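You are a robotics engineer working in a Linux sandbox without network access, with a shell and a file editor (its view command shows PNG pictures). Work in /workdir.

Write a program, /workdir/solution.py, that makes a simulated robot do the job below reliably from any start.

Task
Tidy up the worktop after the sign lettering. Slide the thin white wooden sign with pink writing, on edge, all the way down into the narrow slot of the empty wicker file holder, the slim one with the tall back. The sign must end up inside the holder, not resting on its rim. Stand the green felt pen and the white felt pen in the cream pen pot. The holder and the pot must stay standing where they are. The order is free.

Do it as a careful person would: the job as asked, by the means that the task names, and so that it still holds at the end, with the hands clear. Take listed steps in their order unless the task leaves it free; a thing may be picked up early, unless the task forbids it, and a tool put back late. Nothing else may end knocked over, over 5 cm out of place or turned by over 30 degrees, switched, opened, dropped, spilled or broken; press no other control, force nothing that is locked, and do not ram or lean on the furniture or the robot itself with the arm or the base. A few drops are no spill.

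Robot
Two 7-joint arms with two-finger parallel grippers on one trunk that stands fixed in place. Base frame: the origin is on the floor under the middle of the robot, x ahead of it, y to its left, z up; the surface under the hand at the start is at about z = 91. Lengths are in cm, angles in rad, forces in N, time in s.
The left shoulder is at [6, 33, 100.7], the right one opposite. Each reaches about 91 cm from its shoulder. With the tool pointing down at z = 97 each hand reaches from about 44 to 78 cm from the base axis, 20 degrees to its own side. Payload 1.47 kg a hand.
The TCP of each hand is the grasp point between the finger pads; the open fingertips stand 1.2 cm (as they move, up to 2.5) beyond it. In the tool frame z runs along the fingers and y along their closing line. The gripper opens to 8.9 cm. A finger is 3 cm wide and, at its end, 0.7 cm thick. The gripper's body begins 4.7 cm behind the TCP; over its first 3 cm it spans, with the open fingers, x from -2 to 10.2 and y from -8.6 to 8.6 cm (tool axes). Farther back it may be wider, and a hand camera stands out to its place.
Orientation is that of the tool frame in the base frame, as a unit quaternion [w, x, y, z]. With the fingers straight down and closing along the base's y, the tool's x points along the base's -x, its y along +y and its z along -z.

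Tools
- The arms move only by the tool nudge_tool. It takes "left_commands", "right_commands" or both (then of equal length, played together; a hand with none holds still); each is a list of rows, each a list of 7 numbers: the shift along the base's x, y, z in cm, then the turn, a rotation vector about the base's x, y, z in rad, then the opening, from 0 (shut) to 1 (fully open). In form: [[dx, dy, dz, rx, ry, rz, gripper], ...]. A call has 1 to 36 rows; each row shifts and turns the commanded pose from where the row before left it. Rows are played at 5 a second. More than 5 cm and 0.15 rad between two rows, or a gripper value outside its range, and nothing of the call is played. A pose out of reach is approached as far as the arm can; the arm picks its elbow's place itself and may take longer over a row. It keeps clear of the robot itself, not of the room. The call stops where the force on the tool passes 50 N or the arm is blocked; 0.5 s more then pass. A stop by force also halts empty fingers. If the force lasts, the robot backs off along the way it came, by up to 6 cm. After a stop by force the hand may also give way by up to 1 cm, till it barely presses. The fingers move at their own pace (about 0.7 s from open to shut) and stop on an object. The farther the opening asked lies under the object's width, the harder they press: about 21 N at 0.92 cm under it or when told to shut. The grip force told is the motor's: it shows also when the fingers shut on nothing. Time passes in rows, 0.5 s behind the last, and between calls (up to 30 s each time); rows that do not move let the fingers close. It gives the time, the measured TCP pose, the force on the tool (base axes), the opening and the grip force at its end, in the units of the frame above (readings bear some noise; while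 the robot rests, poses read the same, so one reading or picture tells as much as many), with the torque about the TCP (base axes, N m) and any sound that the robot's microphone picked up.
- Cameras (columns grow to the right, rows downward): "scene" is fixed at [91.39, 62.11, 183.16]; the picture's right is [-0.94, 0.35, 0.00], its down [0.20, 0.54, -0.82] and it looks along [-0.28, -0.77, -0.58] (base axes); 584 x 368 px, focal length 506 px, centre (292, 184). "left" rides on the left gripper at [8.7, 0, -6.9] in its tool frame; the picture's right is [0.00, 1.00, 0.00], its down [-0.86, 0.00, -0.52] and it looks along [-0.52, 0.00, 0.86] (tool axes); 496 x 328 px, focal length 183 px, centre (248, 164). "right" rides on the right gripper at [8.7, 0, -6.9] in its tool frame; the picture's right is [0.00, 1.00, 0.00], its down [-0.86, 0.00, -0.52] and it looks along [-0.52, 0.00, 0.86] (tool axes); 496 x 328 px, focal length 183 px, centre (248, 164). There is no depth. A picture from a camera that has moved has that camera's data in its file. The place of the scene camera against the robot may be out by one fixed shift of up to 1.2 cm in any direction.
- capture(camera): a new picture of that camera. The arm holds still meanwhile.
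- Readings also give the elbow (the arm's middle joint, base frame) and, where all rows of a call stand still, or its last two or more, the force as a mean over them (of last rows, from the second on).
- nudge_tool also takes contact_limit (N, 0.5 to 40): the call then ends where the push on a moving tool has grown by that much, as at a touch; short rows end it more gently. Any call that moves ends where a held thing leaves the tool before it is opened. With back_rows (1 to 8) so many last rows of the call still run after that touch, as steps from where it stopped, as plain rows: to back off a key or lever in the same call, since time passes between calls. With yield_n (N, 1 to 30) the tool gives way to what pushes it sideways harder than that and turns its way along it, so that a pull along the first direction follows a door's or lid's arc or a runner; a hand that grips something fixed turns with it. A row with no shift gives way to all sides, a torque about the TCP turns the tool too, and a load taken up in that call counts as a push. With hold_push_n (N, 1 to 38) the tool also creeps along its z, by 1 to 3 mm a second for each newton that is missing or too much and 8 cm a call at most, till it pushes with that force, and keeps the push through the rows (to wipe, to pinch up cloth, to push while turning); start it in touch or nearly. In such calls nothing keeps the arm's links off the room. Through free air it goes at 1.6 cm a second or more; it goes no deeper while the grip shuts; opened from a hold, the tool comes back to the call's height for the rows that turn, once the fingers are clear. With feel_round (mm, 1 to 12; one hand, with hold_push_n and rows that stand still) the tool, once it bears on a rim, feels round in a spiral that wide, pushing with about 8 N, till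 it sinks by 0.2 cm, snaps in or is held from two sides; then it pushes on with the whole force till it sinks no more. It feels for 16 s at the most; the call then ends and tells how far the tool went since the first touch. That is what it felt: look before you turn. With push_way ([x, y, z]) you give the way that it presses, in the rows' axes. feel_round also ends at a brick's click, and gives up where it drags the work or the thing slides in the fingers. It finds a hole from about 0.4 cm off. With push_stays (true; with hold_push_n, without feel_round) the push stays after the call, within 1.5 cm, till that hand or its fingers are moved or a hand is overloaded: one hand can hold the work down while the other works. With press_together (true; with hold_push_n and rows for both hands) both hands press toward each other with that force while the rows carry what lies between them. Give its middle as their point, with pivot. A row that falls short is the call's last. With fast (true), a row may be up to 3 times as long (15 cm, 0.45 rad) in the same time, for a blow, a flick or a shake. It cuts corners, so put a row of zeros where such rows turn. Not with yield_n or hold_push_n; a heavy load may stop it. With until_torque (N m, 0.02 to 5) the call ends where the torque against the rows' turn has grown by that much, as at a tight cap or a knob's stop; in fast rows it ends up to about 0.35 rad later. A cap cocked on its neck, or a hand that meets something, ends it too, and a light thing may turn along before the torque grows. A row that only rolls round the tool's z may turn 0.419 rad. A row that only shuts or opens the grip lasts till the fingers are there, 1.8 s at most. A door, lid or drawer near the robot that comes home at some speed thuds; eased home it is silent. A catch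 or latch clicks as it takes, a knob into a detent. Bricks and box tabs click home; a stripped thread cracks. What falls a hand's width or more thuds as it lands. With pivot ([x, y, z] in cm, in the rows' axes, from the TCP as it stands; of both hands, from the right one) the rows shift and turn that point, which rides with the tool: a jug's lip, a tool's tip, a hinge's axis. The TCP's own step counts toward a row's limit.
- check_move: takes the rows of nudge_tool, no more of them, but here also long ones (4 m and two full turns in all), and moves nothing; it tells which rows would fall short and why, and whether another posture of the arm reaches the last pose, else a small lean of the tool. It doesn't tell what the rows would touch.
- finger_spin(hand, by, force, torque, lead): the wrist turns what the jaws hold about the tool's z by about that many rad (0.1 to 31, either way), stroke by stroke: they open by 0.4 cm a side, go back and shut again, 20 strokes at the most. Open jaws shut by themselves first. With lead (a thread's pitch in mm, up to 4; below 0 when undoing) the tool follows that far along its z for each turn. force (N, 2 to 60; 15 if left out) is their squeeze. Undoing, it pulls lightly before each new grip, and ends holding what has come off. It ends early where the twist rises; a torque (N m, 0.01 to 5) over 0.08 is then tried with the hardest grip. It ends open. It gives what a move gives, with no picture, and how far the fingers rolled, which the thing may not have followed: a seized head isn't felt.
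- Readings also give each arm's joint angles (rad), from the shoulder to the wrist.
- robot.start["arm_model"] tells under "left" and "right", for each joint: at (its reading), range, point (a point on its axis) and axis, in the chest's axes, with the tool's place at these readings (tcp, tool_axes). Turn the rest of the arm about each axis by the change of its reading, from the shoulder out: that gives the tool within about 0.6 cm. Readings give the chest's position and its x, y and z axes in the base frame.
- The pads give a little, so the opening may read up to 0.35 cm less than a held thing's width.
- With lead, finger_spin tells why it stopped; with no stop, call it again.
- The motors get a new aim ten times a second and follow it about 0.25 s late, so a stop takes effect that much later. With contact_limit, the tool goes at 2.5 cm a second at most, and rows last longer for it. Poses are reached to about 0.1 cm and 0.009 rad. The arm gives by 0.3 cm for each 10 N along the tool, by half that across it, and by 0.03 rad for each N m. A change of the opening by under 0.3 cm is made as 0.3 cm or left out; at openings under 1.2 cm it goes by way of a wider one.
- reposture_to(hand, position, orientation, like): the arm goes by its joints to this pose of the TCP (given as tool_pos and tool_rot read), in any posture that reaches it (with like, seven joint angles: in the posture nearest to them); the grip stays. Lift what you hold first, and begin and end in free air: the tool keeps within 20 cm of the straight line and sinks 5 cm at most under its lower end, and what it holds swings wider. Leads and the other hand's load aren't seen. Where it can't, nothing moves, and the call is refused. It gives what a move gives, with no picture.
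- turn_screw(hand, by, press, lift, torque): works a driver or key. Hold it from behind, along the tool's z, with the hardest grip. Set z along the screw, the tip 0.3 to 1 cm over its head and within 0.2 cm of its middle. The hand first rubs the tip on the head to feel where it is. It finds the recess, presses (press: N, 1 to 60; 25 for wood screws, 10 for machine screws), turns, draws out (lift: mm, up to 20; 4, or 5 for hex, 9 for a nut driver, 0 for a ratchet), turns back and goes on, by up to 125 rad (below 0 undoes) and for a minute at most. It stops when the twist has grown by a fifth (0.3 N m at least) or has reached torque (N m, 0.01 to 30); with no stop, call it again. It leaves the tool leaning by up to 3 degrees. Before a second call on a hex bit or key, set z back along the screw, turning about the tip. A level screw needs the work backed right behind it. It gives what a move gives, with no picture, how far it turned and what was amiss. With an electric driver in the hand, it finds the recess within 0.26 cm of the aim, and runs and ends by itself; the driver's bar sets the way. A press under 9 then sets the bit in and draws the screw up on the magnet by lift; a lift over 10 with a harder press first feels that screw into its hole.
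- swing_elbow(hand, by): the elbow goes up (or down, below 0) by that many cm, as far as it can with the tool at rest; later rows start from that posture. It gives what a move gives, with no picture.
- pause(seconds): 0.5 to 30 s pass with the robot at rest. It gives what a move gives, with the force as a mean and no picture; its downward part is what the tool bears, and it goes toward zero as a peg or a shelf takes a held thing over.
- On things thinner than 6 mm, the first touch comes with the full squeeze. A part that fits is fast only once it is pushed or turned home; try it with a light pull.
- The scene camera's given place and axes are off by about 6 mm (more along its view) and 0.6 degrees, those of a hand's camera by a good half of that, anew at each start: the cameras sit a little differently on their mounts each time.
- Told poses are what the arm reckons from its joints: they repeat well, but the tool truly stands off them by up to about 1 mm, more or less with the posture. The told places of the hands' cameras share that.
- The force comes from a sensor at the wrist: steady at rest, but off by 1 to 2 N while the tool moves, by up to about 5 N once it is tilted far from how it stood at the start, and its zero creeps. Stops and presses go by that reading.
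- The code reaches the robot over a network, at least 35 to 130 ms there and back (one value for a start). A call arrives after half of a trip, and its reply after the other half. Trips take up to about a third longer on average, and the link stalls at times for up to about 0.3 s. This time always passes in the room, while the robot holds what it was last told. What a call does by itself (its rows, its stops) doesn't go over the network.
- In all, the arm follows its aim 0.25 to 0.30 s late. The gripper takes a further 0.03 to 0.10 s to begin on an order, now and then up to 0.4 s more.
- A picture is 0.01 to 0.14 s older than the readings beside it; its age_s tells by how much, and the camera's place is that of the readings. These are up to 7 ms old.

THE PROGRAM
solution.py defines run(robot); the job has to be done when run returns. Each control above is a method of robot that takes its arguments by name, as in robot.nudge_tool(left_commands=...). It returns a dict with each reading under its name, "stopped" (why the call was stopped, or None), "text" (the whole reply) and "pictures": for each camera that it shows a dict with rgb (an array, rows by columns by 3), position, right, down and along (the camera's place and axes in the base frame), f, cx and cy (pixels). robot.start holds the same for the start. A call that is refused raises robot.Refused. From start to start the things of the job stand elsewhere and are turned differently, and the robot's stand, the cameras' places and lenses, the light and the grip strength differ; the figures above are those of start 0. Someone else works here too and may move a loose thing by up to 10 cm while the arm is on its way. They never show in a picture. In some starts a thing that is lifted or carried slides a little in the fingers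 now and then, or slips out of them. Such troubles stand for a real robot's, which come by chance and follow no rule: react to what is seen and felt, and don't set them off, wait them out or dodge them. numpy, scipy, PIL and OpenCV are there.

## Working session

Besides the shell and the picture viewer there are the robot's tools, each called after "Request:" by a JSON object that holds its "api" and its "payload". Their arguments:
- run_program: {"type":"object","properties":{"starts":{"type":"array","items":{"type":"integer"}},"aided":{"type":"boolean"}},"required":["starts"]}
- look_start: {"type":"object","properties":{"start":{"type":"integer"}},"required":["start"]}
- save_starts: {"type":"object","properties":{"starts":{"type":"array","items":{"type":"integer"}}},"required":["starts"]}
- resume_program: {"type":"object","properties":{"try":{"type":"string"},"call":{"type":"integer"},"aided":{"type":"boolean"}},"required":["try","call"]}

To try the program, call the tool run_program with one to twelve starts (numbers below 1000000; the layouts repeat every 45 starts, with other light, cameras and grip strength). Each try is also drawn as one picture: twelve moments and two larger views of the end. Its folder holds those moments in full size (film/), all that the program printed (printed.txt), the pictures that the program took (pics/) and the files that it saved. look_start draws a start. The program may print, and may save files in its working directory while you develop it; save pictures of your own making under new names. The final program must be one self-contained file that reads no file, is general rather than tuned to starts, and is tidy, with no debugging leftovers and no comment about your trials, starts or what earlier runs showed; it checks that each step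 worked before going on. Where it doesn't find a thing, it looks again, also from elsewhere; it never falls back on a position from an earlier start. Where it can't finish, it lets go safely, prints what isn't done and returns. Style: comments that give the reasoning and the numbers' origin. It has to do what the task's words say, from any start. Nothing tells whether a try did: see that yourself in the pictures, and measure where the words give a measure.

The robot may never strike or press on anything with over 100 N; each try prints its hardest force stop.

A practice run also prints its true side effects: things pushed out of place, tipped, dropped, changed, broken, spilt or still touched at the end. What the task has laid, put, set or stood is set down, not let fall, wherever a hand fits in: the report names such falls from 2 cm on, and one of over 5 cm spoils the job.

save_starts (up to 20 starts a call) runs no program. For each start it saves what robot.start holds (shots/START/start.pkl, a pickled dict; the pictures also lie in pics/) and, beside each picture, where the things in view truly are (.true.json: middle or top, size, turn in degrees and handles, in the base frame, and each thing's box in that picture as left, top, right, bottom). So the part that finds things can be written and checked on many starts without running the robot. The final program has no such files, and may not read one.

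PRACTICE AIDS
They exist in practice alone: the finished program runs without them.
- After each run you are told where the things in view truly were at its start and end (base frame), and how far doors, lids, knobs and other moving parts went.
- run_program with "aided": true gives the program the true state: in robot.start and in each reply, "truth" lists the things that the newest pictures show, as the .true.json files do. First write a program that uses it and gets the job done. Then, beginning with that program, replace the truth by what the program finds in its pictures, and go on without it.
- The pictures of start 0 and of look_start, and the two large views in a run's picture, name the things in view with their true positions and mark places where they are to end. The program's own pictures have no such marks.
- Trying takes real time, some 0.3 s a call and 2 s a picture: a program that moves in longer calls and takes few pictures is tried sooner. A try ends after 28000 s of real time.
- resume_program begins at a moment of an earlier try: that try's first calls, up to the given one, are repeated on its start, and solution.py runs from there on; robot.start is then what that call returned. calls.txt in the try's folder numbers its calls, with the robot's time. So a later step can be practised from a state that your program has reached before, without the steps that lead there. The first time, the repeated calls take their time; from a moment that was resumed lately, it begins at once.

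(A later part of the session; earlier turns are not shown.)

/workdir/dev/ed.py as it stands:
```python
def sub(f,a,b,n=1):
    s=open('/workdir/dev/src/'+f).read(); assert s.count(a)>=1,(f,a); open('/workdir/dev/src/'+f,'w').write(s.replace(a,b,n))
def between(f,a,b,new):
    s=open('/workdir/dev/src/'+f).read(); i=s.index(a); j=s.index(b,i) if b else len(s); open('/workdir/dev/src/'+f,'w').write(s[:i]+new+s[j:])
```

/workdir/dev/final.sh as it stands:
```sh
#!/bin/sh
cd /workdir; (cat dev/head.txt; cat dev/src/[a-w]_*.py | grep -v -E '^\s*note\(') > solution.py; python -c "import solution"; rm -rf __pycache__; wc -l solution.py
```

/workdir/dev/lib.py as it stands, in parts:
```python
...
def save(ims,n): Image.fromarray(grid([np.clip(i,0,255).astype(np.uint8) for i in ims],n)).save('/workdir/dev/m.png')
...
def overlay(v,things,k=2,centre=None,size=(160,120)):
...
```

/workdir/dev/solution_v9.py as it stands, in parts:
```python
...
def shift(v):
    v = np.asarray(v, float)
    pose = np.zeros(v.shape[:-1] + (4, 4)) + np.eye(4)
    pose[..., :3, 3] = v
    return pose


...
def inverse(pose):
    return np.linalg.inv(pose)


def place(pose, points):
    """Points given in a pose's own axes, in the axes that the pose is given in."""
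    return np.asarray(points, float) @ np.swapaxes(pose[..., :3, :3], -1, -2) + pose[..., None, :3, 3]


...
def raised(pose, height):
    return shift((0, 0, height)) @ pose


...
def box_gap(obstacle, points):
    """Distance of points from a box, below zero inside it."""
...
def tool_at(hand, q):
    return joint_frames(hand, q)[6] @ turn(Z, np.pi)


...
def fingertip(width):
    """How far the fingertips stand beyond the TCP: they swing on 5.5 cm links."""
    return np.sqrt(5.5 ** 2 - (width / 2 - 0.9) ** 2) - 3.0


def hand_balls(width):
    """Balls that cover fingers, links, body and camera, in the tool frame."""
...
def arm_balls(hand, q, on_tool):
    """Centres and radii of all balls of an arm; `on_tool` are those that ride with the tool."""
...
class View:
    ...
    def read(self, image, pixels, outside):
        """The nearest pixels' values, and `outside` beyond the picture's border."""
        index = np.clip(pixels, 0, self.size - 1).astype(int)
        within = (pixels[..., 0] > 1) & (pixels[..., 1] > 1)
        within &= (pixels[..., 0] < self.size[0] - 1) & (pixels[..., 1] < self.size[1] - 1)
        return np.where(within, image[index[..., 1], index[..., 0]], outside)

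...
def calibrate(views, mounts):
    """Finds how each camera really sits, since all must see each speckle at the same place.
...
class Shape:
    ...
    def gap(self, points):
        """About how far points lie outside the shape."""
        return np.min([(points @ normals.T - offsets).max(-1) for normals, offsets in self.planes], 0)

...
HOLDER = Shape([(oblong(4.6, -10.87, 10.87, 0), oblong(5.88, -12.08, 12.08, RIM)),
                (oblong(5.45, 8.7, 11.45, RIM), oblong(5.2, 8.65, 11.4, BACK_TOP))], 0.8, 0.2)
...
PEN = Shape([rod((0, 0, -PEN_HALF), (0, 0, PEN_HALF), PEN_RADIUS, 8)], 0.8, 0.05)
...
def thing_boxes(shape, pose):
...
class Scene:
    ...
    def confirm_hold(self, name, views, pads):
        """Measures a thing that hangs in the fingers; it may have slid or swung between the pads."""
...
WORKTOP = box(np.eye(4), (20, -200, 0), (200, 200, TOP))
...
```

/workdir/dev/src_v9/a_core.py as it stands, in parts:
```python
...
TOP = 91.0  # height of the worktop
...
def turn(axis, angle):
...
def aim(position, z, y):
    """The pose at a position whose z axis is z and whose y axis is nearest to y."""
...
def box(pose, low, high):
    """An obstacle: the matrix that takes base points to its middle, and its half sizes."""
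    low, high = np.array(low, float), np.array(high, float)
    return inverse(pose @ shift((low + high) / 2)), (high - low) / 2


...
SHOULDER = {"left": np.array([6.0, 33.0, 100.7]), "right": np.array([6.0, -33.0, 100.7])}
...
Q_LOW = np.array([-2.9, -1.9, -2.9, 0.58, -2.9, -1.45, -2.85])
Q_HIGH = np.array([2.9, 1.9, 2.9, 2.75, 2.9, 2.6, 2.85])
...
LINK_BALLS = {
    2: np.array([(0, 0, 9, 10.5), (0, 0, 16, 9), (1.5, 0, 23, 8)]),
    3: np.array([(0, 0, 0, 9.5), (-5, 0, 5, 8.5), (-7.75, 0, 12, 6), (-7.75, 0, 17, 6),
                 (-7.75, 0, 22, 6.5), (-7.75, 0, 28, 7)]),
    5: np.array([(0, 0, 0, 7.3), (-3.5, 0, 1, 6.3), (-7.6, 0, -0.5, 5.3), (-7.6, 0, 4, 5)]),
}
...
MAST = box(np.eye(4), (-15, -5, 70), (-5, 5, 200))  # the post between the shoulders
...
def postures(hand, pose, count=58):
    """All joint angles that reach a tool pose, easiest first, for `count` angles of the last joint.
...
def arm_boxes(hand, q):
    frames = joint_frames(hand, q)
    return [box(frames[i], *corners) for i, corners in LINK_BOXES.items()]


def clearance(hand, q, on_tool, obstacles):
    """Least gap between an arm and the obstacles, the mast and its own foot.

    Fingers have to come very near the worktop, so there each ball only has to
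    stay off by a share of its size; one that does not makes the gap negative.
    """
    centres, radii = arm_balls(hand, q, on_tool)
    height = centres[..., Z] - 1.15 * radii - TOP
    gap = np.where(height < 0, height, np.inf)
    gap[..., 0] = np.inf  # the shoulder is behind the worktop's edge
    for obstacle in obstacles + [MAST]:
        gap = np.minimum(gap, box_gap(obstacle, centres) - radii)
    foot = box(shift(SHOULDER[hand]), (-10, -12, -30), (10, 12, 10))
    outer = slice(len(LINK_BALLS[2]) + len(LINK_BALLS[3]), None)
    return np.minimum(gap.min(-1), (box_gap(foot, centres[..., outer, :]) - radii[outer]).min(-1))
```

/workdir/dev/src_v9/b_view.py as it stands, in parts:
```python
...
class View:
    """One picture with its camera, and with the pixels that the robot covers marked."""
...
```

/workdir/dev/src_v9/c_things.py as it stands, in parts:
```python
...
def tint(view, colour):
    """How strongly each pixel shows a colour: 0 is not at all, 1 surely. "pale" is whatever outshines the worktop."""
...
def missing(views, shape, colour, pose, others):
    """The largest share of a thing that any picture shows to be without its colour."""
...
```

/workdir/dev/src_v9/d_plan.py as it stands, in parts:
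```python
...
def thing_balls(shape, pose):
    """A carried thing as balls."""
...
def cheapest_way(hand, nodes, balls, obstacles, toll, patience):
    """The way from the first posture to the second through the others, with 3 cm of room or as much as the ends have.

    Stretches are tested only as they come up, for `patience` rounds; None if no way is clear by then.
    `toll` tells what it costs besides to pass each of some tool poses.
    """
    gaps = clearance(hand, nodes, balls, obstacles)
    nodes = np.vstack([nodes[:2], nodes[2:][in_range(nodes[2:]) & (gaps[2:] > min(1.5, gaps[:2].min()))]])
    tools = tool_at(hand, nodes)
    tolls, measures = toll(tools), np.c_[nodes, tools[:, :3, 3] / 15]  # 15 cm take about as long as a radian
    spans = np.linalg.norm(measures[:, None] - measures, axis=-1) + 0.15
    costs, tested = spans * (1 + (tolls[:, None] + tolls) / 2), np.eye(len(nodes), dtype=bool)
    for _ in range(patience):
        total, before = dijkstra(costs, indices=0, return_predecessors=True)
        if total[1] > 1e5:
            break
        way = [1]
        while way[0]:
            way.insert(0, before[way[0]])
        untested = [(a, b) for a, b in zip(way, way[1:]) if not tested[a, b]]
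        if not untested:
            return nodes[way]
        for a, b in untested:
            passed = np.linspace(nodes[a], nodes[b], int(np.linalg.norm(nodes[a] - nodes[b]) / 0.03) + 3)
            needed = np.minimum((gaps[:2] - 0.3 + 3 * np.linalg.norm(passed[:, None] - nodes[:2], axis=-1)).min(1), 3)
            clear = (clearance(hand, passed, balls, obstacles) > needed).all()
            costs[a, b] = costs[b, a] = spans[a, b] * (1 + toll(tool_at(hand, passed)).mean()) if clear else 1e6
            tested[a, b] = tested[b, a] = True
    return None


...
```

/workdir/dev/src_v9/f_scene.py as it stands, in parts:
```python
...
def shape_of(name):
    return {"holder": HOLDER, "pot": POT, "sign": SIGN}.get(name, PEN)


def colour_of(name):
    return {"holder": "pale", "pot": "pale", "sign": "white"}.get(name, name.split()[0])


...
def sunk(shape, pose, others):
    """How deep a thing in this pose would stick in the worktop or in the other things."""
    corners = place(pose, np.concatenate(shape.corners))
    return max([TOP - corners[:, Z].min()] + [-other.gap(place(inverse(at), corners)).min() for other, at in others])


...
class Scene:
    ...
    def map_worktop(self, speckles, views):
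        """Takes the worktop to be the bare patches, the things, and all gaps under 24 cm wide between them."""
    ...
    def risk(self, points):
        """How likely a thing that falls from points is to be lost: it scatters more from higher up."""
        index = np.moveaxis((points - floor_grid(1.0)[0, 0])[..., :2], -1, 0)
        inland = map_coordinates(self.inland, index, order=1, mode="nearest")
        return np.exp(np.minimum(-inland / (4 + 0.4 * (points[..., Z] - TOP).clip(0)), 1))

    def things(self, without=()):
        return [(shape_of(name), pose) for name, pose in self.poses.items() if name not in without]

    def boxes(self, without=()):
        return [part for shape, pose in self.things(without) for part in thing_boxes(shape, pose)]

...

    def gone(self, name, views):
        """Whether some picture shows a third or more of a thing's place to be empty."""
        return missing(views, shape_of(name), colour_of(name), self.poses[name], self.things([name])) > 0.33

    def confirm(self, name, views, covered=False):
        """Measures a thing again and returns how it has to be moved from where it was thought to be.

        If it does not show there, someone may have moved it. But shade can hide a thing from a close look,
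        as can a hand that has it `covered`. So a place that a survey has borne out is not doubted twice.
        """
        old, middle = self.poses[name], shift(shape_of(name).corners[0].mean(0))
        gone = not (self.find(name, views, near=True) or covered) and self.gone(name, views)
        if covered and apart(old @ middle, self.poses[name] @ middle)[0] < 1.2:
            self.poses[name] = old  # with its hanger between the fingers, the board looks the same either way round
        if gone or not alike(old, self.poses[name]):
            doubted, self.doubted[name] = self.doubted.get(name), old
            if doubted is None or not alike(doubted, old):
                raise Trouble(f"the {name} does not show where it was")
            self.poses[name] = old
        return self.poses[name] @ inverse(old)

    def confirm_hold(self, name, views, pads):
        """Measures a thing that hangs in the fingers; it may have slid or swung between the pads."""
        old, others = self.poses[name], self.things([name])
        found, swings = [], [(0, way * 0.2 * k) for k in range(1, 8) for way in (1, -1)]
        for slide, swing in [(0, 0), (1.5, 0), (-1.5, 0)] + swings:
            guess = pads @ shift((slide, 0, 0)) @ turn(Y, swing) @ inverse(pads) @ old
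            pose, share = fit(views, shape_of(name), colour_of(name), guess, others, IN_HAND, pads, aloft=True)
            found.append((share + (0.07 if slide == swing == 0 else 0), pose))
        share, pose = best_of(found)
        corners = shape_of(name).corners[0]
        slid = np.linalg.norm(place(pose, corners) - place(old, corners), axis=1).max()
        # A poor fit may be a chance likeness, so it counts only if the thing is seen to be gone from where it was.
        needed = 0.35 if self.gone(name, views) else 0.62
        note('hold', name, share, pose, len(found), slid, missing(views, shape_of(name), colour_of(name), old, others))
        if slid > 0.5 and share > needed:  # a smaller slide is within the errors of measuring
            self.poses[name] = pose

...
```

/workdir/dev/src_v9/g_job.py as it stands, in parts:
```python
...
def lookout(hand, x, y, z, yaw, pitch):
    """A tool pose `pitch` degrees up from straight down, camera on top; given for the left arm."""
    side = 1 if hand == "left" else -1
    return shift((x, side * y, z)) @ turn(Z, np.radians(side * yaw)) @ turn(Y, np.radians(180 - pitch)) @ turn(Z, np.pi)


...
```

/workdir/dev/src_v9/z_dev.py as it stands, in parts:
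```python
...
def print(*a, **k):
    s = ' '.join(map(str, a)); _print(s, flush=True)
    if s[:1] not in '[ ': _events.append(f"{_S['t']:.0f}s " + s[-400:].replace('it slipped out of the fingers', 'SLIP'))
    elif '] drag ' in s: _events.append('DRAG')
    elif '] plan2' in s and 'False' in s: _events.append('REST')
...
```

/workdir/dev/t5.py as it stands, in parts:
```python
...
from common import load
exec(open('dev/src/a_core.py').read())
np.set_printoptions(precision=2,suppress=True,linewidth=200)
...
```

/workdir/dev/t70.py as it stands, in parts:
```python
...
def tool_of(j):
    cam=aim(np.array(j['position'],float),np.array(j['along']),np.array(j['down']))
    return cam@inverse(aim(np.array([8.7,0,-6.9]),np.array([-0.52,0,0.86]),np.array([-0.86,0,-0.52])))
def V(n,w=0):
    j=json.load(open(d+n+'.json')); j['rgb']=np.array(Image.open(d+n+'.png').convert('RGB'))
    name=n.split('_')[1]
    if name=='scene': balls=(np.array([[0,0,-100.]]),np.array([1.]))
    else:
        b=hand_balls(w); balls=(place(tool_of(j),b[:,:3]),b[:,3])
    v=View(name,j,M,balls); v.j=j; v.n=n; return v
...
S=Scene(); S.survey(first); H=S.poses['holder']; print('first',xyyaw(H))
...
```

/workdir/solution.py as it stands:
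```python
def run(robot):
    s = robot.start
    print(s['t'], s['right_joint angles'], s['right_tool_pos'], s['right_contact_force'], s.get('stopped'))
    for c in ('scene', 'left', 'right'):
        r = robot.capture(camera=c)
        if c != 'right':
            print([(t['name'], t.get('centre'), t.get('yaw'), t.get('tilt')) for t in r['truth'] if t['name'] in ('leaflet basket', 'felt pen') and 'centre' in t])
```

Request:
{"api": "resume_program", "payload": {"try": "046_start3050", "call": 68, "aided": true}}

```text
start 3050: the program ran to its end; ended at 117 s after 3 calls; force stops 0; side effects: pen is still touched; picture: runs/048_start3050/film.png
truly, at the start (base frame, cm): felt pen middle [55.5, -21.0, 91.5], turned 0.0 degrees; band pot top [85.7, -9.9, 91.4], turned 73.0 degrees; felt pen middle [52.0, -17.1, 91.5], turned 0.0 degrees; wooden plaque middle [71.4, 17.6, 98.7], turned -108.0 degrees; leaflet basket top [49.0, 6.7, 91.6], turned -138.0 degrees; leaflet basket middle [49.0, 6.7, 105.8], turned -138.0 degrees
truly, at the end (base frame, cm): felt pen middle [66.5, -3.0, 101.2], turned 70.0 degrees; band pot top [85.7, -9.9, 91.4], turned 73.0 degrees; felt pen middle [52.0, -17.1, 91.5], turned 0.0 degrees; wooden plaque middle [71.4, 17.6, 98.7], turned -108.0 degrees; leaflet basket top [47.7, 8.7, 91.6], turned -137.0 degrees; felt pen middle [86.2, -8.4, 98.5], turned 163.0 degrees; felt pen middle [87.2, -10.4, 98.5], turned 163.0 degrees; pen pot middle [85.7, -9.9, 96.0], turned 73.0 degrees; leaflet basket middle [47.7, 8.7, 105.8], turned -137.0 degrees
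117.2 [0.358, 0.379, 0.091, 1.382, -0.099, 0.97, 0.911] [67.92, -5.74, 107.66] [0.2, 0.3, 0.2] None
[('felt pen', [66.5, -3.0, 101.2], 70.0, 42), ('felt pen', [52.0, -17.1, 91.5], 0.0, 89), ('felt pen', [86.2, -8.4, 98.5], 163.0, 0), ('felt pen', [87.2, -10.4, 98.5], 163.0, 0), ('leaflet basket', [47.7, 8.7, 105.8], -137.0, 0)]
[('felt pen', [66.5, -3.0, 101.2], 70.0, 42), ('felt pen', [52.0, -17.1, 91.5], 0.0, 89), ('felt pen', [86.2, -8.4, 98.5], 163.0, 0), ('felt pen', [87.2, -10.4, 98.5], 163.0, 0), ('leaflet basket', [47.7, 8.7, 105.8], -137.0, 0)]
```

Request:
{"api": "resume_program", "payload": {"try": "046_start3050", "call": 65, "aided": true}}

```text
start 3050: the program ran to its end; ended at 114 s after 3 calls; force stops 0; side effects: pen is still touched; picture: runs/049_start3050/film.png
truly, at the start (base frame, cm): felt pen middle [55.5, -21.0, 91.5], turned 0.0 degrees; band pot top [85.7, -9.9, 91.4], turned 73.0 degrees; felt pen middle [52.0, -17.1, 91.5], turned 0.0 degrees; wooden plaque middle [71.4, 17.6, 98.7], turned -108.0 degrees; leaflet basket top [49.0, 6.7, 91.6], turned -138.0 degrees; leaflet basket middle [49.0, 6.7, 105.8], turned -138.0 degrees
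truly, at the end (base frame, cm): felt pen middle [59.3, -4.5, 97.2], turned 34.0 degrees; band pot top [85.7, -9.9, 91.4], turned 73.0 degrees; felt pen middle [52.0, -17.1, 91.5], turned 0.0 degrees; wooden plaque middle [71.4, 17.6, 98.7], turned -108.0 degrees; leaflet basket top [47.9, 8.5, 91.6], turned -137.0 degrees; leaflet basket middle [47.9, 8.5, 105.8], turned -137.0 degrees; felt pen middle [86.2, -8.4, 98.5], turned 163.0 degrees; pen pot middle [85.7, -9.9, 96.0], turned 73.0 degrees; felt pen middle [87.2, -10.4, 98.5], turned 163.0 degrees
114.2 [0.267, 0.258, 0.12, 1.642, 0.07, 1.031, 1.333] [61.24, -9.37, 101.53] [0.7, 0.0, 0.6] None
[('felt pen', [59.3, -4.5, 97.2], 34.0, 71), ('felt pen', [52.0, -17.1, 91.5], 0.0, 89), ('leaflet basket', [47.9, 8.5, 105.8], -137.0, 0), ('felt pen', [86.2, -8.4, 98.5], 163.0, 0), ('felt pen', [87.2, -10.4, 98.5], 163.0, 0)]
[('felt pen', [59.3, -4.5, 97.2], 34.0, 71), ('felt pen', [52.0, -17.1, 91.5], 0.0, 89), ('leaflet basket', [47.9, 8.5, 105.8], -137.0, 0), ('felt pen', [86.2, -8.4, 98.5], 163.0, 0), ('felt pen', [87.2, -10.4, 98.5], 163.0, 0)]
```

Request:
{"api": "resume_program", "payload": {"try": "046_start3050", "call": 66, "aided": true}}

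```text
start 3050: the program ran to its end; ended at 116 s after 3 calls; force stops 0; side effects: pen is still touched; picture: runs/050_start3050/film.png
truly, at the start (base frame, cm): felt pen middle [55.5, -21.0, 91.5], turned 0.0 degrees; band pot top [85.7, -9.9, 91.4], turned 73.0 degrees; felt pen middle [52.0, -17.1, 91.5], turned 0.0 degrees; wooden plaque middle [71.4, 17.6, 98.7], turned -108.0 degrees; leaflet basket top [49.0, 6.7, 91.6], turned -138.0 degrees; leaflet basket middle [49.0, 6.7, 105.8], turned -138.0 degrees
truly, at the end (base frame, cm): felt pen middle [60.5, -2.2, 96.6], turned 44.0 degrees; band pot top [85.7, -9.9, 91.4], turned 73.0 degrees; felt pen middle [52.0, -17.1, 91.5], turned 0.0 degrees; wooden plaque middle [71.4, 17.6, 98.7], turned -108.0 degrees; leaflet basket top [47.7, 8.7, 91.6], turned -137.0 degrees; leaflet basket middle [47.7, 8.7, 105.8], turned -137.0 degrees; felt pen middle [86.2, -8.4, 98.5], turned 163.0 degrees; pen pot middle [85.7, -9.9, 96.0], turned 73.0 degrees; felt pen middle [87.2, -10.4, 98.5], turned 163.0 degrees
115.2 [0.363, 0.295, 0.073, 1.585, 0.037, 1.005, 1.248] [62.13, -6.35, 102.23] [0.5, 0.0, 0.1] None
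[('felt pen', [60.5, -2.2, 96.6], 44.0, 57), ('felt pen', [52.0, -17.1, 91.5], 0.0, 89), ('leaflet basket', [47.7, 8.7, 105.8], -137.0, 0), ('felt pen', [86.2, -8.4, 98.5], 163.0, 0), ('felt pen', [87.2, -10.4, 98.5], 163.0, 0)]
[('felt pen', [60.5, -2.2, 96.6], 44.0, 57), ('felt pen', [52.0, -17.1, 91.5], 0.0, 89), ('leaflet basket', [47.7, 8.7, 105.8], -137.0, 0), ('felt pen', [86.2, -8.4, 98.5], 163.0, 0), ('felt pen', [87.2, -10.4, 98.5], 163.0, 0)]
```

```bash
cd /workdir; cp dev/solution_v9.py solution.py; cat > dev/t71.py <<'E'
import sys; sys.argv=['x','runs/046_start3050']
exec(open('/workdir/dev/t70.py').read().split("if __name__")[0])
Q=np.array([[0.122,0.183,0.161,1.756,0.152,1.084,1.491],[0.267,0.258,0.12,1.642,0.07,1.031,1.333],[0.363,0.295,0.073,1.585,0.037,1.005,1.248],[0.358,0.379,0.091,1.382,-0.099,0.97,0.911]])
pens=[(57.6,-9.3,97.3),(59.3,-4.5,97.2),(60.5,-2.2,96.6),(66.5,-3,101.2)]
B=thing_boxes(HOLDER,H)
for q,p in zip(Q,pens):
    T=tool_at('right',q); c,r=arm_balls('right',q,hand_balls(1.0)); g=np.min([box_gap(b,c)-r for b in B],0)
    print('gap',g.min().round(2),g.argmin(),c[g.argmin()],'pen in tool',place(inverse(T),[p])[0],'pen gap',min(box_gap(b,np.array(p)) for b in B).round(1), 'z',T[:3,2],'x',T[:3,0])
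# what the program made of the hold
vs=[V(n,1.0) for n in ('067_scene','068_left','069_right')]; T=tool_of(vs[2].j); print('tool',T[:3,3])
g=S.poses['green pen']; print('green',g[:3,3],g[:3,2])
pads=T@shift((0,0,fingertip(1.0)-1)); S.poses['green pen']=raised(g,5)
def note(*a): print(a[:3],a[3][:3,3],a[3][:3,2],a[4:])
S.confirm_hold('green pen',vs,pads); print('in tool',place(inverse(T),[S.poses['green pen'][:3,3]]))
ims=[overlay(vs[2],[(PEN,S.poses['green pen'])],1.5)]
for r in ('047','049'):
    ims.append(cv2.resize(np.array(Image.open(sorted(glob.glob(f'runs/{r}_start3050/pics/*right.png'))[-1]).convert('RGB')),None,fx=1.5,fy=1.5))
    ims.append(cv2.resize(np.array(Image.open(sorted(glob.glob(f'runs/{r}_start3050/pics/*scene.png'))[-1]).convert('RGB'))[100:264,190:438],None,fx=3,fy=3))
save(ims,3)
E
python dev/t71.py
```

```text
first [  49.01    6.81 -138.27]
gap 5.24 16 [ 56.9  -12.71 110.02] pen in tool [-5.16 -0.01  3.85] pen gap 5.7 z [ 0.07  0.19 -0.98] x [ 0.3  -0.94 -0.16]
gap 1.56 16 [ 57.42  -7.48 110.81] pen in tool [-5.01 -0.06  4.73] pen gap 3.5 z [ 0.16  0.16 -0.97] x [ 0.56 -0.83 -0.04]
gap -0.51 16 [ 57.41  -4.71 111.14] pen in tool [-4.39 -0.08  5.78] pen gap 2.6 z [ 0.21  0.15 -0.97] x [ 0.67 -0.74  0.03]
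gap 1.5 9 [ 52.27 -12.06 127.17] pen in tool [-4.27 -0.08  5.66] pen gap 6.9 z [ 0.38  0.13 -0.91] x [ 0.85 -0.44  0.3 ]
tool [ 55.53 -27.01  98.98]
green [ 55.5  -20.73  91.55] [-0.01  1.    0.  ]
('hold', 'green pen', np.float64(0.31896551724137934)) [ 55.49 -23.04  92.64] [-0.    0.76 -0.65] (17, np.float64(9.43658354295258), np.float64(1.0))
in tool [[-5.49 -0.01  3.91]]
```

View /workdir/dev/m.png

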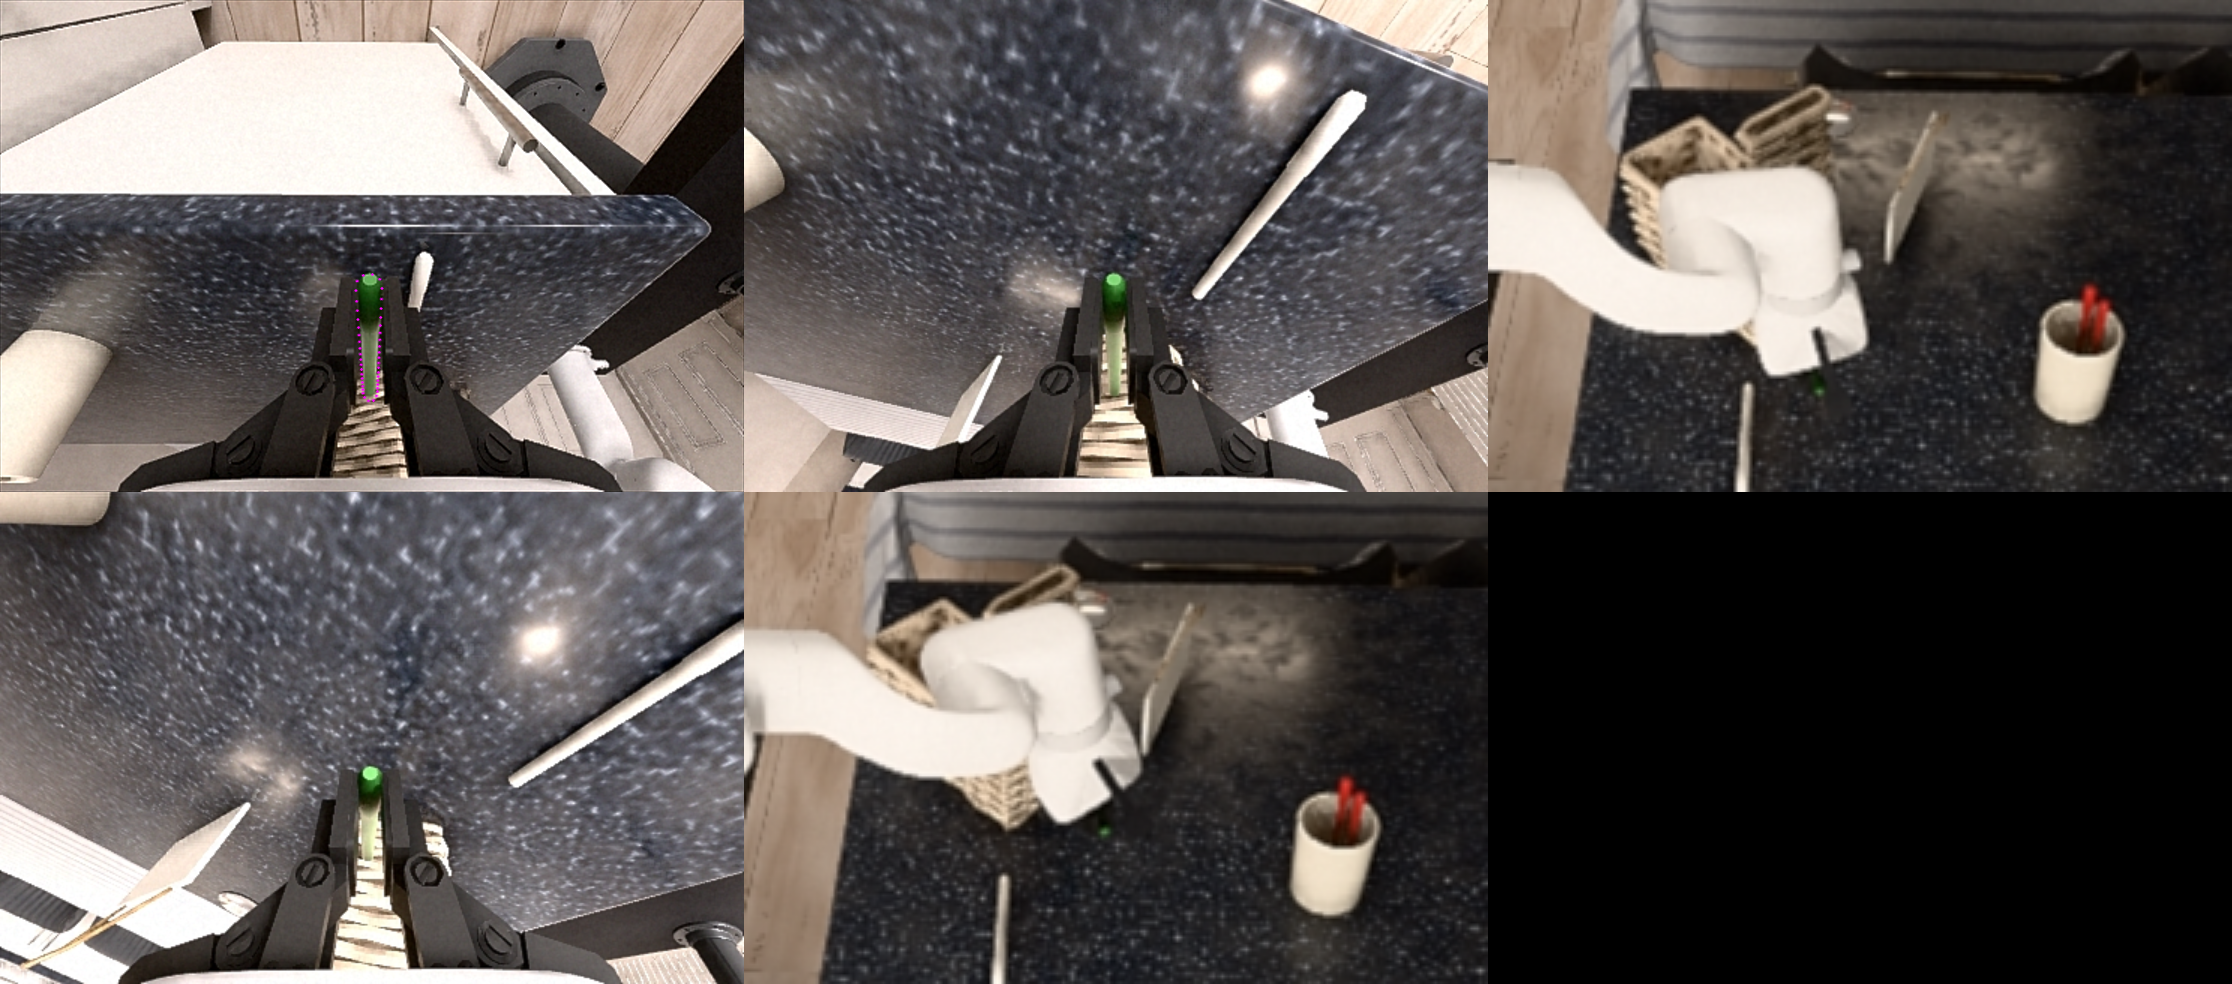

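```bash
cd /workdir; cat > dev/t72.py <<'E'
import sys; sys.argv=['x','runs/046_start3050']
exec(open('/workdir/dev/t70.py').read().split("if __name__")[0])
T=tool_of(V('069_right').j); Q=postures('right',T,200); qr=Q[np.abs(Q-[-.2,.1,.16,1.8,.15,1.1,1.5]).sum(1).argmin()]; ql=postures('left',lookout('left',*PARK))[0]
print(qr)
balls=[np.concatenate(p) for p in zip(arm_balls('right',qr,hand_balls(1.0)),arm_balls('left',ql,hand_balls(0)))]
vs=[View(n.split('_')[1],V(n).j,M,balls) for n in ('067_scene','068_left','069_right')]
g=S.poses['green pen']; pads=T@shift((0,0,fingertip(1.0)-1)); old=S.poses['green pen']=raised(g,5)
print('missing',[round(missing([v],PEN,'green',old,S.things(['green pen'])),2) for v in vs])
for sl,sw in [(0,0),(1.5,0),(-1.5,0)]+[(0,w*.2*k) for k in range(1,8) for w in (1,-1)]:
    p,s=fit(vs,PEN,'green',pads@shift((sl,0,0))@turn(Y,sw)@inverse(pads)@old,S.things(['green pen']),IN_HAND,pads,True); print((sl,round(sw,1)),round(s,2),round(sunk(PEN,p,S.things(['green pen'])),1),end=' | ')
def note(*a): print('\n',a[:3],a[3][:3,3],a[3][:3,2],a[4:])
S.confirm_hold('green pen',vs,pads); P=S.poses['green pen']; print('in tool',place(inverse(T),[P[:3,3]]))
load=thing_balls(PEN,inverse(T)@P); print('start gap',clearance('right',qr,np.vstack([hand_balls(1.0),load]),S.boxes(['green pen'])+[WORKTOP]))
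ims=[]
for v in vs:
    c=tuple(old[:3,3]); k=2 if v.name=='right' else 5
    ims.append(overlay(v,[(PEN,old)],k,c,(500//k,400//k))); w=View(v.name,V('069_right').j,M,balls) if 0 else v
    keep=v.rgb; v.rgb=np.dstack([v.robot*120,tint(v,'green').clip(0,1)*255,v.robot*0]).astype(np.float32); ims.append(overlay(v,[(PEN,old)],k,c,(500//k,400//k))); v.rgb=keep
save(ims[0::2]+ims[1::2],3)
E
python dev/t72.py
```

```text
first [  49.01    6.81 -138.27]
[-0.07  0.08  0.08  1.9   0.26  1.17  1.48]
missing [np.float64(0.0), np.float64(0.39), np.float64(0.2)]
(0, 0) 0.18 -4.7 | (1.5, 0) 0.12 -4.9 | (-1.5, 0) 0.08 -4.2 | (0, 0.2) 0.14 -4.7 | (0, -0.2) 0.12 -4.7 | (0, 0.4) 0.11 -0.1 | (0, -0.4) 0.12 -4.6 | (0, 0.6) 0.07 1.8 | (0, -0.6) 0.12 -4.4 | (0, 0.8) 0.6 3.4 | (0, -0.8) 0.17 -4.3 | (0, 1.0) 0.04 4.0 | (0, -1.0) 0.1 -4.2 | (0, 1.2) 0.0 6.0 | (0, -1.2) 0.0 -4.9 | (0, 1.4) 0.02 6.5 | (0, -1.4) 0.0 -5.0 | 
 ('hold', 'green pen', np.float64(0.5967741935483871)) [ 55.49 -23.04  92.64] [-0.    0.76 -0.65] (17, np.float64(9.436406234683536), np.float64(0.38636363636363635))
in tool [[-2.28  0.01  7.12]]
start gap -3.713741055825821
```

View /workdir/dev/m.png

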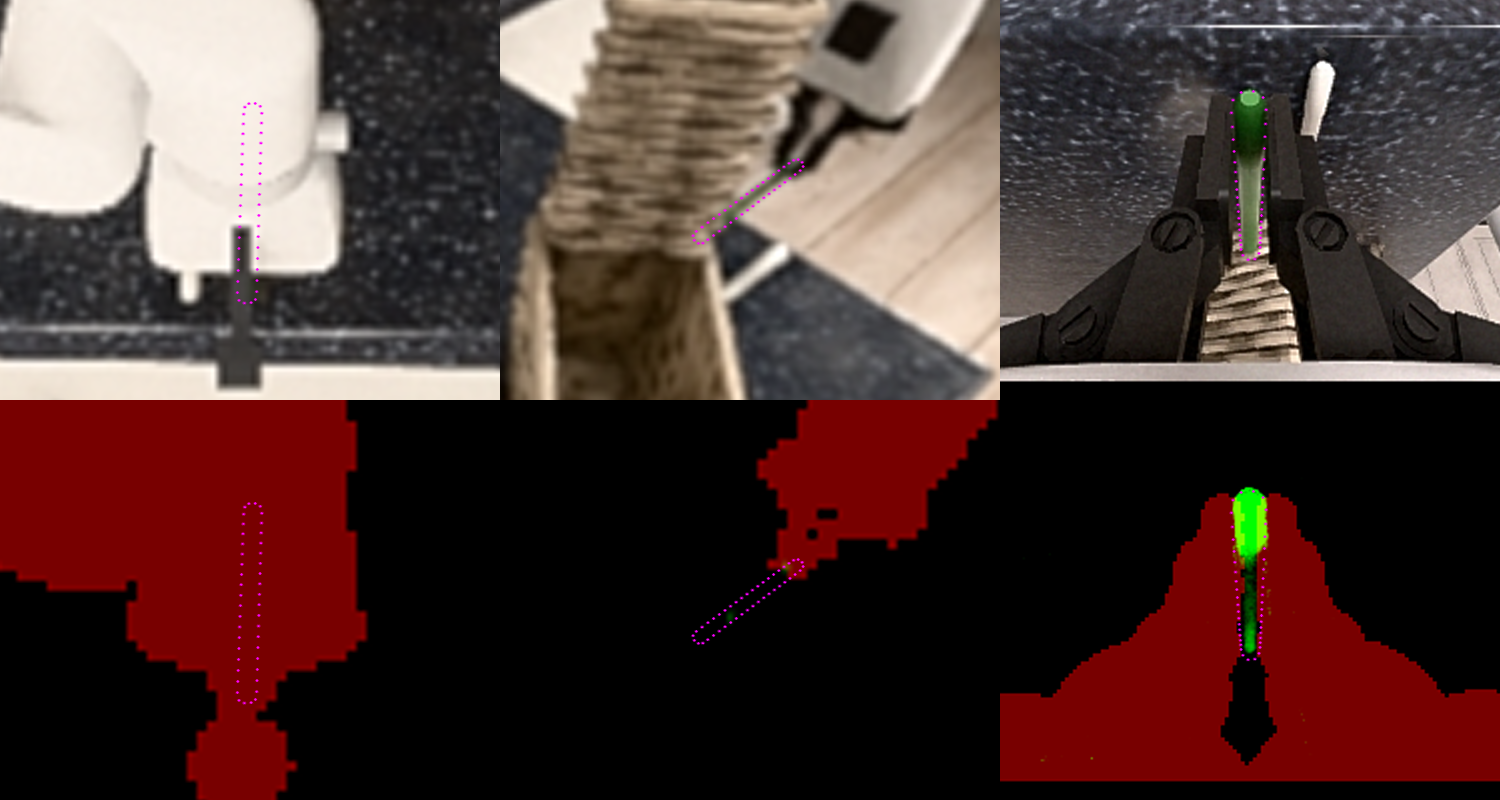

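```bash
cd /workdir; python - <<'E'
exec(open('/workdir/dev/ed.py').read())
f='f_scene.py'
between(f,'    def gone(self, name, views):','    def confirm(self','''    def gone(self, name, pose, views):
        """Whether some picture shows a third or more of a place for a thing to be empty."""
        return missing(views, shape_of(name), colour_of(name), pose, self.things([name])) > 0.33

''')
sub(f,'and self.gone(name, views)\n','and self.gone(name, old, views)\n')
sub(f,'''            found.append((share + (0.07 if slide == swing == 0 else 0), pose))
''','''            if slide == swing == 0:
                found.append((share + 0.07, pose))  # where pictures leave a doubt, it has not moved
            elif sunk(shape_of(name), pose, []) < 0.8:
                found.append((share, pose))
''')
between(f,'        # A poor fit may be a chance','        note(\'hold\'','''        # A poor fit may be a chance likeness, so it counts only if the old place is seen empty and the new one is not.
        needed = 0.35 if self.gone(name, old, views) and not self.gone(name, pose, views) else 0.62
''')
f='a_core.py'
between(f,'def clearance(',None,'''def clearances(hand, q, on_tool, obstacles):
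    """The gaps from an arm to the worktop, to its own foot, to each obstacle and to the mast, along the last axis.

    Fingers have to come very near the worktop, so there each ball only has to
    stay off by a share of its size; one that does not makes the gap negative.
    """
    centres, radii = arm_balls(hand, q, on_tool)
    height = (centres[..., Z] - 1.15 * radii - TOP)[..., 1:]  # the shoulder is behind the worktop's edge
    foot = box(shift(SHOULDER[hand]), (-10, -12, -30), (10, 12, 10))
    outer = slice(len(LINK_BALLS[2]) + len(LINK_BALLS[3]), None)
    gaps = [np.where(height < 0, height, np.inf), box_gap(foot, centres[..., outer, :]) - radii[outer]]
    gaps += [box_gap(obstacle, centres) - radii for obstacle in obstacles + [MAST]]
    return np.stack([gap.min(-1) for gap in gaps], -1)


def clearance(hand, q, on_tool, obstacles):
    return clearances(hand, q, on_tool, obstacles).min(-1)
''')
f='d_plan.py'
sub(f,'''    gaps = clearance(hand, nodes, balls, obstacles)
    nodes = np.vstack(''','''    gaps = clearance(hand, nodes, balls, obstacles)
    # An end that seems to stick in one obstacle is no excuse for touching another.
    ends = np.minimum(clearances(hand, nodes[:2], balls, obstacles), gaps[:2, None].clip(0.3))
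    nodes = np.vstack(''')
between(f,'            needed = np.minimum((gaps[:2]','            costs[a, b] = costs[b, a]','''            from_ends = np.linalg.norm(passed[:, None] - nodes[:2], axis=-1, keepdims=True)
            needed = np.minimum((ends - 0.3 + 3 * from_ends).min(1), 3)
            clear = (clearances(hand, passed, balls, obstacles) > needed).all()
''')
E
sed -i 's/gaps\[:2, None\].clip(0.3)/gaps[:2, None].clip(0.2)/' dev/src/d_plan.py
cat >> dev/t72.py <<'E'
# the route with the false hold, old rule against new
import types
O={}; exec(open('/workdir/dev/solution_v9.py').read(),O)
false=aim(np.array([55.49,-23.04,92.64]),np.array([0,.76,-.65]),np.array([1.,0,0])); goal=postures('right',tool_of(V('088_right').j),200); goal=goal[np.abs(goal-[.36,.5,.1,1.1,-.1,.97,.7]).sum(1).argmin()]
obs=S.boxes(['green pen'])+[WORKTOP]+arm_boxes('left',ql); S.map_worktop(calibrate(first,M),first)
for lab,pose in (('false',false),('true',old)):
    load=thing_balls(PEN,inverse(T)@pose); b=np.vstack([hand_balls(1.0),load]); toll=lambda t:12*S.risk(place(t,load[:,:3]).mean(1)); W=[]
    for r in (O['route'],route):
        t=time.time(); w=r('right',qr,goal,b,obs,toll); W.append(w); p=np.vstack([np.linspace(a,c,30) for a,c in zip(w,w[1:])])
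        print(lab,len(w),'gap to holder',round(clearance('right',p,b,thing_boxes(HOLDER,H)).min(),2),round(time.time()-t,1),'s')
    print('same',W[0].shape==W[1].shape and np.allclose(*W))
Qs=np.random.default_rng(1).uniform(Q_LOW,Q_HIGH,(500,7)); print(np.abs(O['clearance']('right',Qs,b,obs)-clearance('right',Qs,b,obs)).max())
E
export OMP_NUM_THREADS=1; (python dev/t72.py | tail -11; python dev/t69.py src sign v) & (python dev/t69.py src white; python dev/t69.py src green); wait
```

```text
(0, 0) 0.18 -4.7 | (1.5, 0) 0.12 -4.9 | (-1.5, 0) 0.08 -4.2 | (0, 0.2) 0.14 -4.7 | (0, -0.2) 0.12 -4.7 | (0, 0.4) 0.11 -0.1 | (0, -0.4) 0.12 -4.6 | (0, 0.6) 0.07 1.8 | (0, -0.6) 0.12 -4.4 | (0, 0.8) 0.6 3.4 | (0, -0.8) 0.17 -4.3 | (0, 1.0) 0.04 4.0 | (0, -1.0) 0.1 -4.2 | (0, 1.2) 0.0 6.0 | (0, -1.2) 0.0 -4.9 | (0, 1.4) 0.02 6.5 | (0, -1.4) 0.0 -5.0 | 
 ('hold', 'green pen', np.float64(0.24857142857142858)) [ 55.53 -20.81  96.35] [-0.    1.   -0.02] (12, np.float64(0.3660762091766674), np.float64(0.38636363636363635))
in tool [[-5.49 -0.01  3.91]]
start gap 4.317414239147578
false 6 gap to holder -3.73 0.1 s
false 5 gap to holder -3.73 0.1 s
same False
true 5 gap to holder 3.09 0.1 s
true 5 gap to holder 3.09 0.1 s
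same True
0.0
src white 59 off>1cm: [ 0 11  7] median [0.   0.26 0.23] shares [0.52 0.7  0.83]
src green 66 off>1cm: [1 5 7] median [0.   0.19 0.19] shares [0.4  0.61 0.82]
029_start20 211 [0.6  0.   0.58 4.28 0.56 7.59]
031_start45 394 [0.66 0.   0.59 4.35 0.61 0.29]
032_start56 458 [0.82 0.   0.75 1.74 0.75 0.07]
src sign 96 off>1cm: [0 3 1] median [0.   0.09 0.09] shares [0.56 0.68 0.82]
```

```bash
cd /workdir; sed -i "s/round(clearance('right',p,b,thing_boxes(HOLDER,H)).min(),2)/round(clearances('right',p,b,thing_boxes(HOLDER,H))[:,2:6].min(),2)/" dev/t72.py; python dev/t72.py | tail -7; sh dev/final.sh; diff dev/solution_v9.py solution.py; awk 'length>120' solution.py | wc -l; python -c "import solution" && echo imports; rm -rf dev/src_v10; cp -r dev/src dev/src_v10; md5sum solution.py
```

```text
false 6 gap to holder -0.52 0.1 s
false 5 gap to holder 2.39 0.1 s
same False
true 5 gap to holder 3.09 0.1 s
true 5 gap to holder 3.09 0.1 s
same True
0.0
1738 solution.py
266,267c266,267
< def clearance(hand, q, on_tool, obstacles):
<     """Least gap between an arm and the obstacles, the mast and its own foot.
---
> def clearances(hand, q, on_tool, obstacles):
>     """The gaps from an arm to the worktop, to its own foot, to each obstacle and to the mast, along the last axis.
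273,277c273
<     height = centres[..., Z] - 1.15 * radii - TOP
<     gap = np.where(height < 0, height, np.inf)
<     gap[..., 0] = np.inf  # the shoulder is behind the worktop's edge
<     for obstacle in obstacles + [MAST]:
<         gap = np.minimum(gap, box_gap(obstacle, centres) - radii)
---
>     height = (centres[..., Z] - 1.15 * radii - TOP)[..., 1:]  # the shoulder is behind the worktop's edge
280c276,282
<     return np.minimum(gap.min(-1), (box_gap(foot, centres[..., outer, :]) - radii[outer]).min(-1))
---
>     gaps = [np.where(height < 0, height, np.inf), box_gap(foot, centres[..., outer, :]) - radii[outer]]
>     gaps += [box_gap(obstacle, centres) - radii for obstacle in obstacles + [MAST]]
>     return np.stack([gap.min(-1) for gap in gaps], -1)
> 
> 
> def clearance(hand, q, on_tool, obstacles):
>     return clearances(hand, q, on_tool, obstacles).min(-1)
922a925,926
>     # An end that seems to stick in one obstacle is no excuse for touching another.
>     ends = np.minimum(clearances(hand, nodes[:2], balls, obstacles), gaps[:2, None].clip(0.2))
940,941c944,946
<             needed = np.minimum((gaps[:2] - 0.3 + 3 * np.linalg.norm(passed[:, None] - nodes[:2], axis=-1)).min(1), 3)
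<             clear = (clearance(hand, passed, balls, obstacles) > needed).all()
---
>             from_ends = np.linalg.norm(passed[:, None] - nodes[:2], axis=-1, keepdims=True)
>             needed = np.minimum((ends - 0.3 + 3 * from_ends).min(1), 3)
>             clear = (clearances(hand, passed, balls, obstacles) > needed).all()
1257,1259c1262,1264
<     def gone(self, name, views):
<         """Whether some picture shows a third or more of a thing's place to be empty."""
<         return missing(views, shape_of(name), colour_of(name), self.poses[name], self.things([name])) > 0.33
---
>     def gone(self, name, pose, views):
>         """Whether some picture shows a third or more of a place for a thing to be empty."""
>         return missing(views, shape_of(name), colour_of(name), pose, self.things([name])) > 0.33
1268c1273
<         gone = not (self.find(name, views, near=True) or covered) and self.gone(name, views)
---
>         gone = not (self.find(name, views, near=True) or covered) and self.gone(name, old, views)
1285c1290,1293
<             found.append((share + (0.07 if slide == swing == 0 else 0), pose))
---
>             if slide == swing == 0:
>                 found.append((share + 0.07, pose))  # where pictures leave a doubt, it has not moved
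>             elif sunk(shape_of(name), pose, []) < 0.8:
>                 found.append((share, pose))
1289,1290c1297,1298
<         # A poor fit may be a chance likeness, so it counts only if the thing is seen to be gone from where it was.
<         needed = 0.35 if self.gone(name, views) else 0.62
---
>         # A poor fit may be a chance likeness, so it counts only if the old place is seen empty and the new one is not.
>         needed = 0.35 if self.gone(name, old, views) and not self.gone(name, pose, views) else 0.62
0
imports
6a1ca1f8274b2ce377f5047e914408d8  solution.py
```

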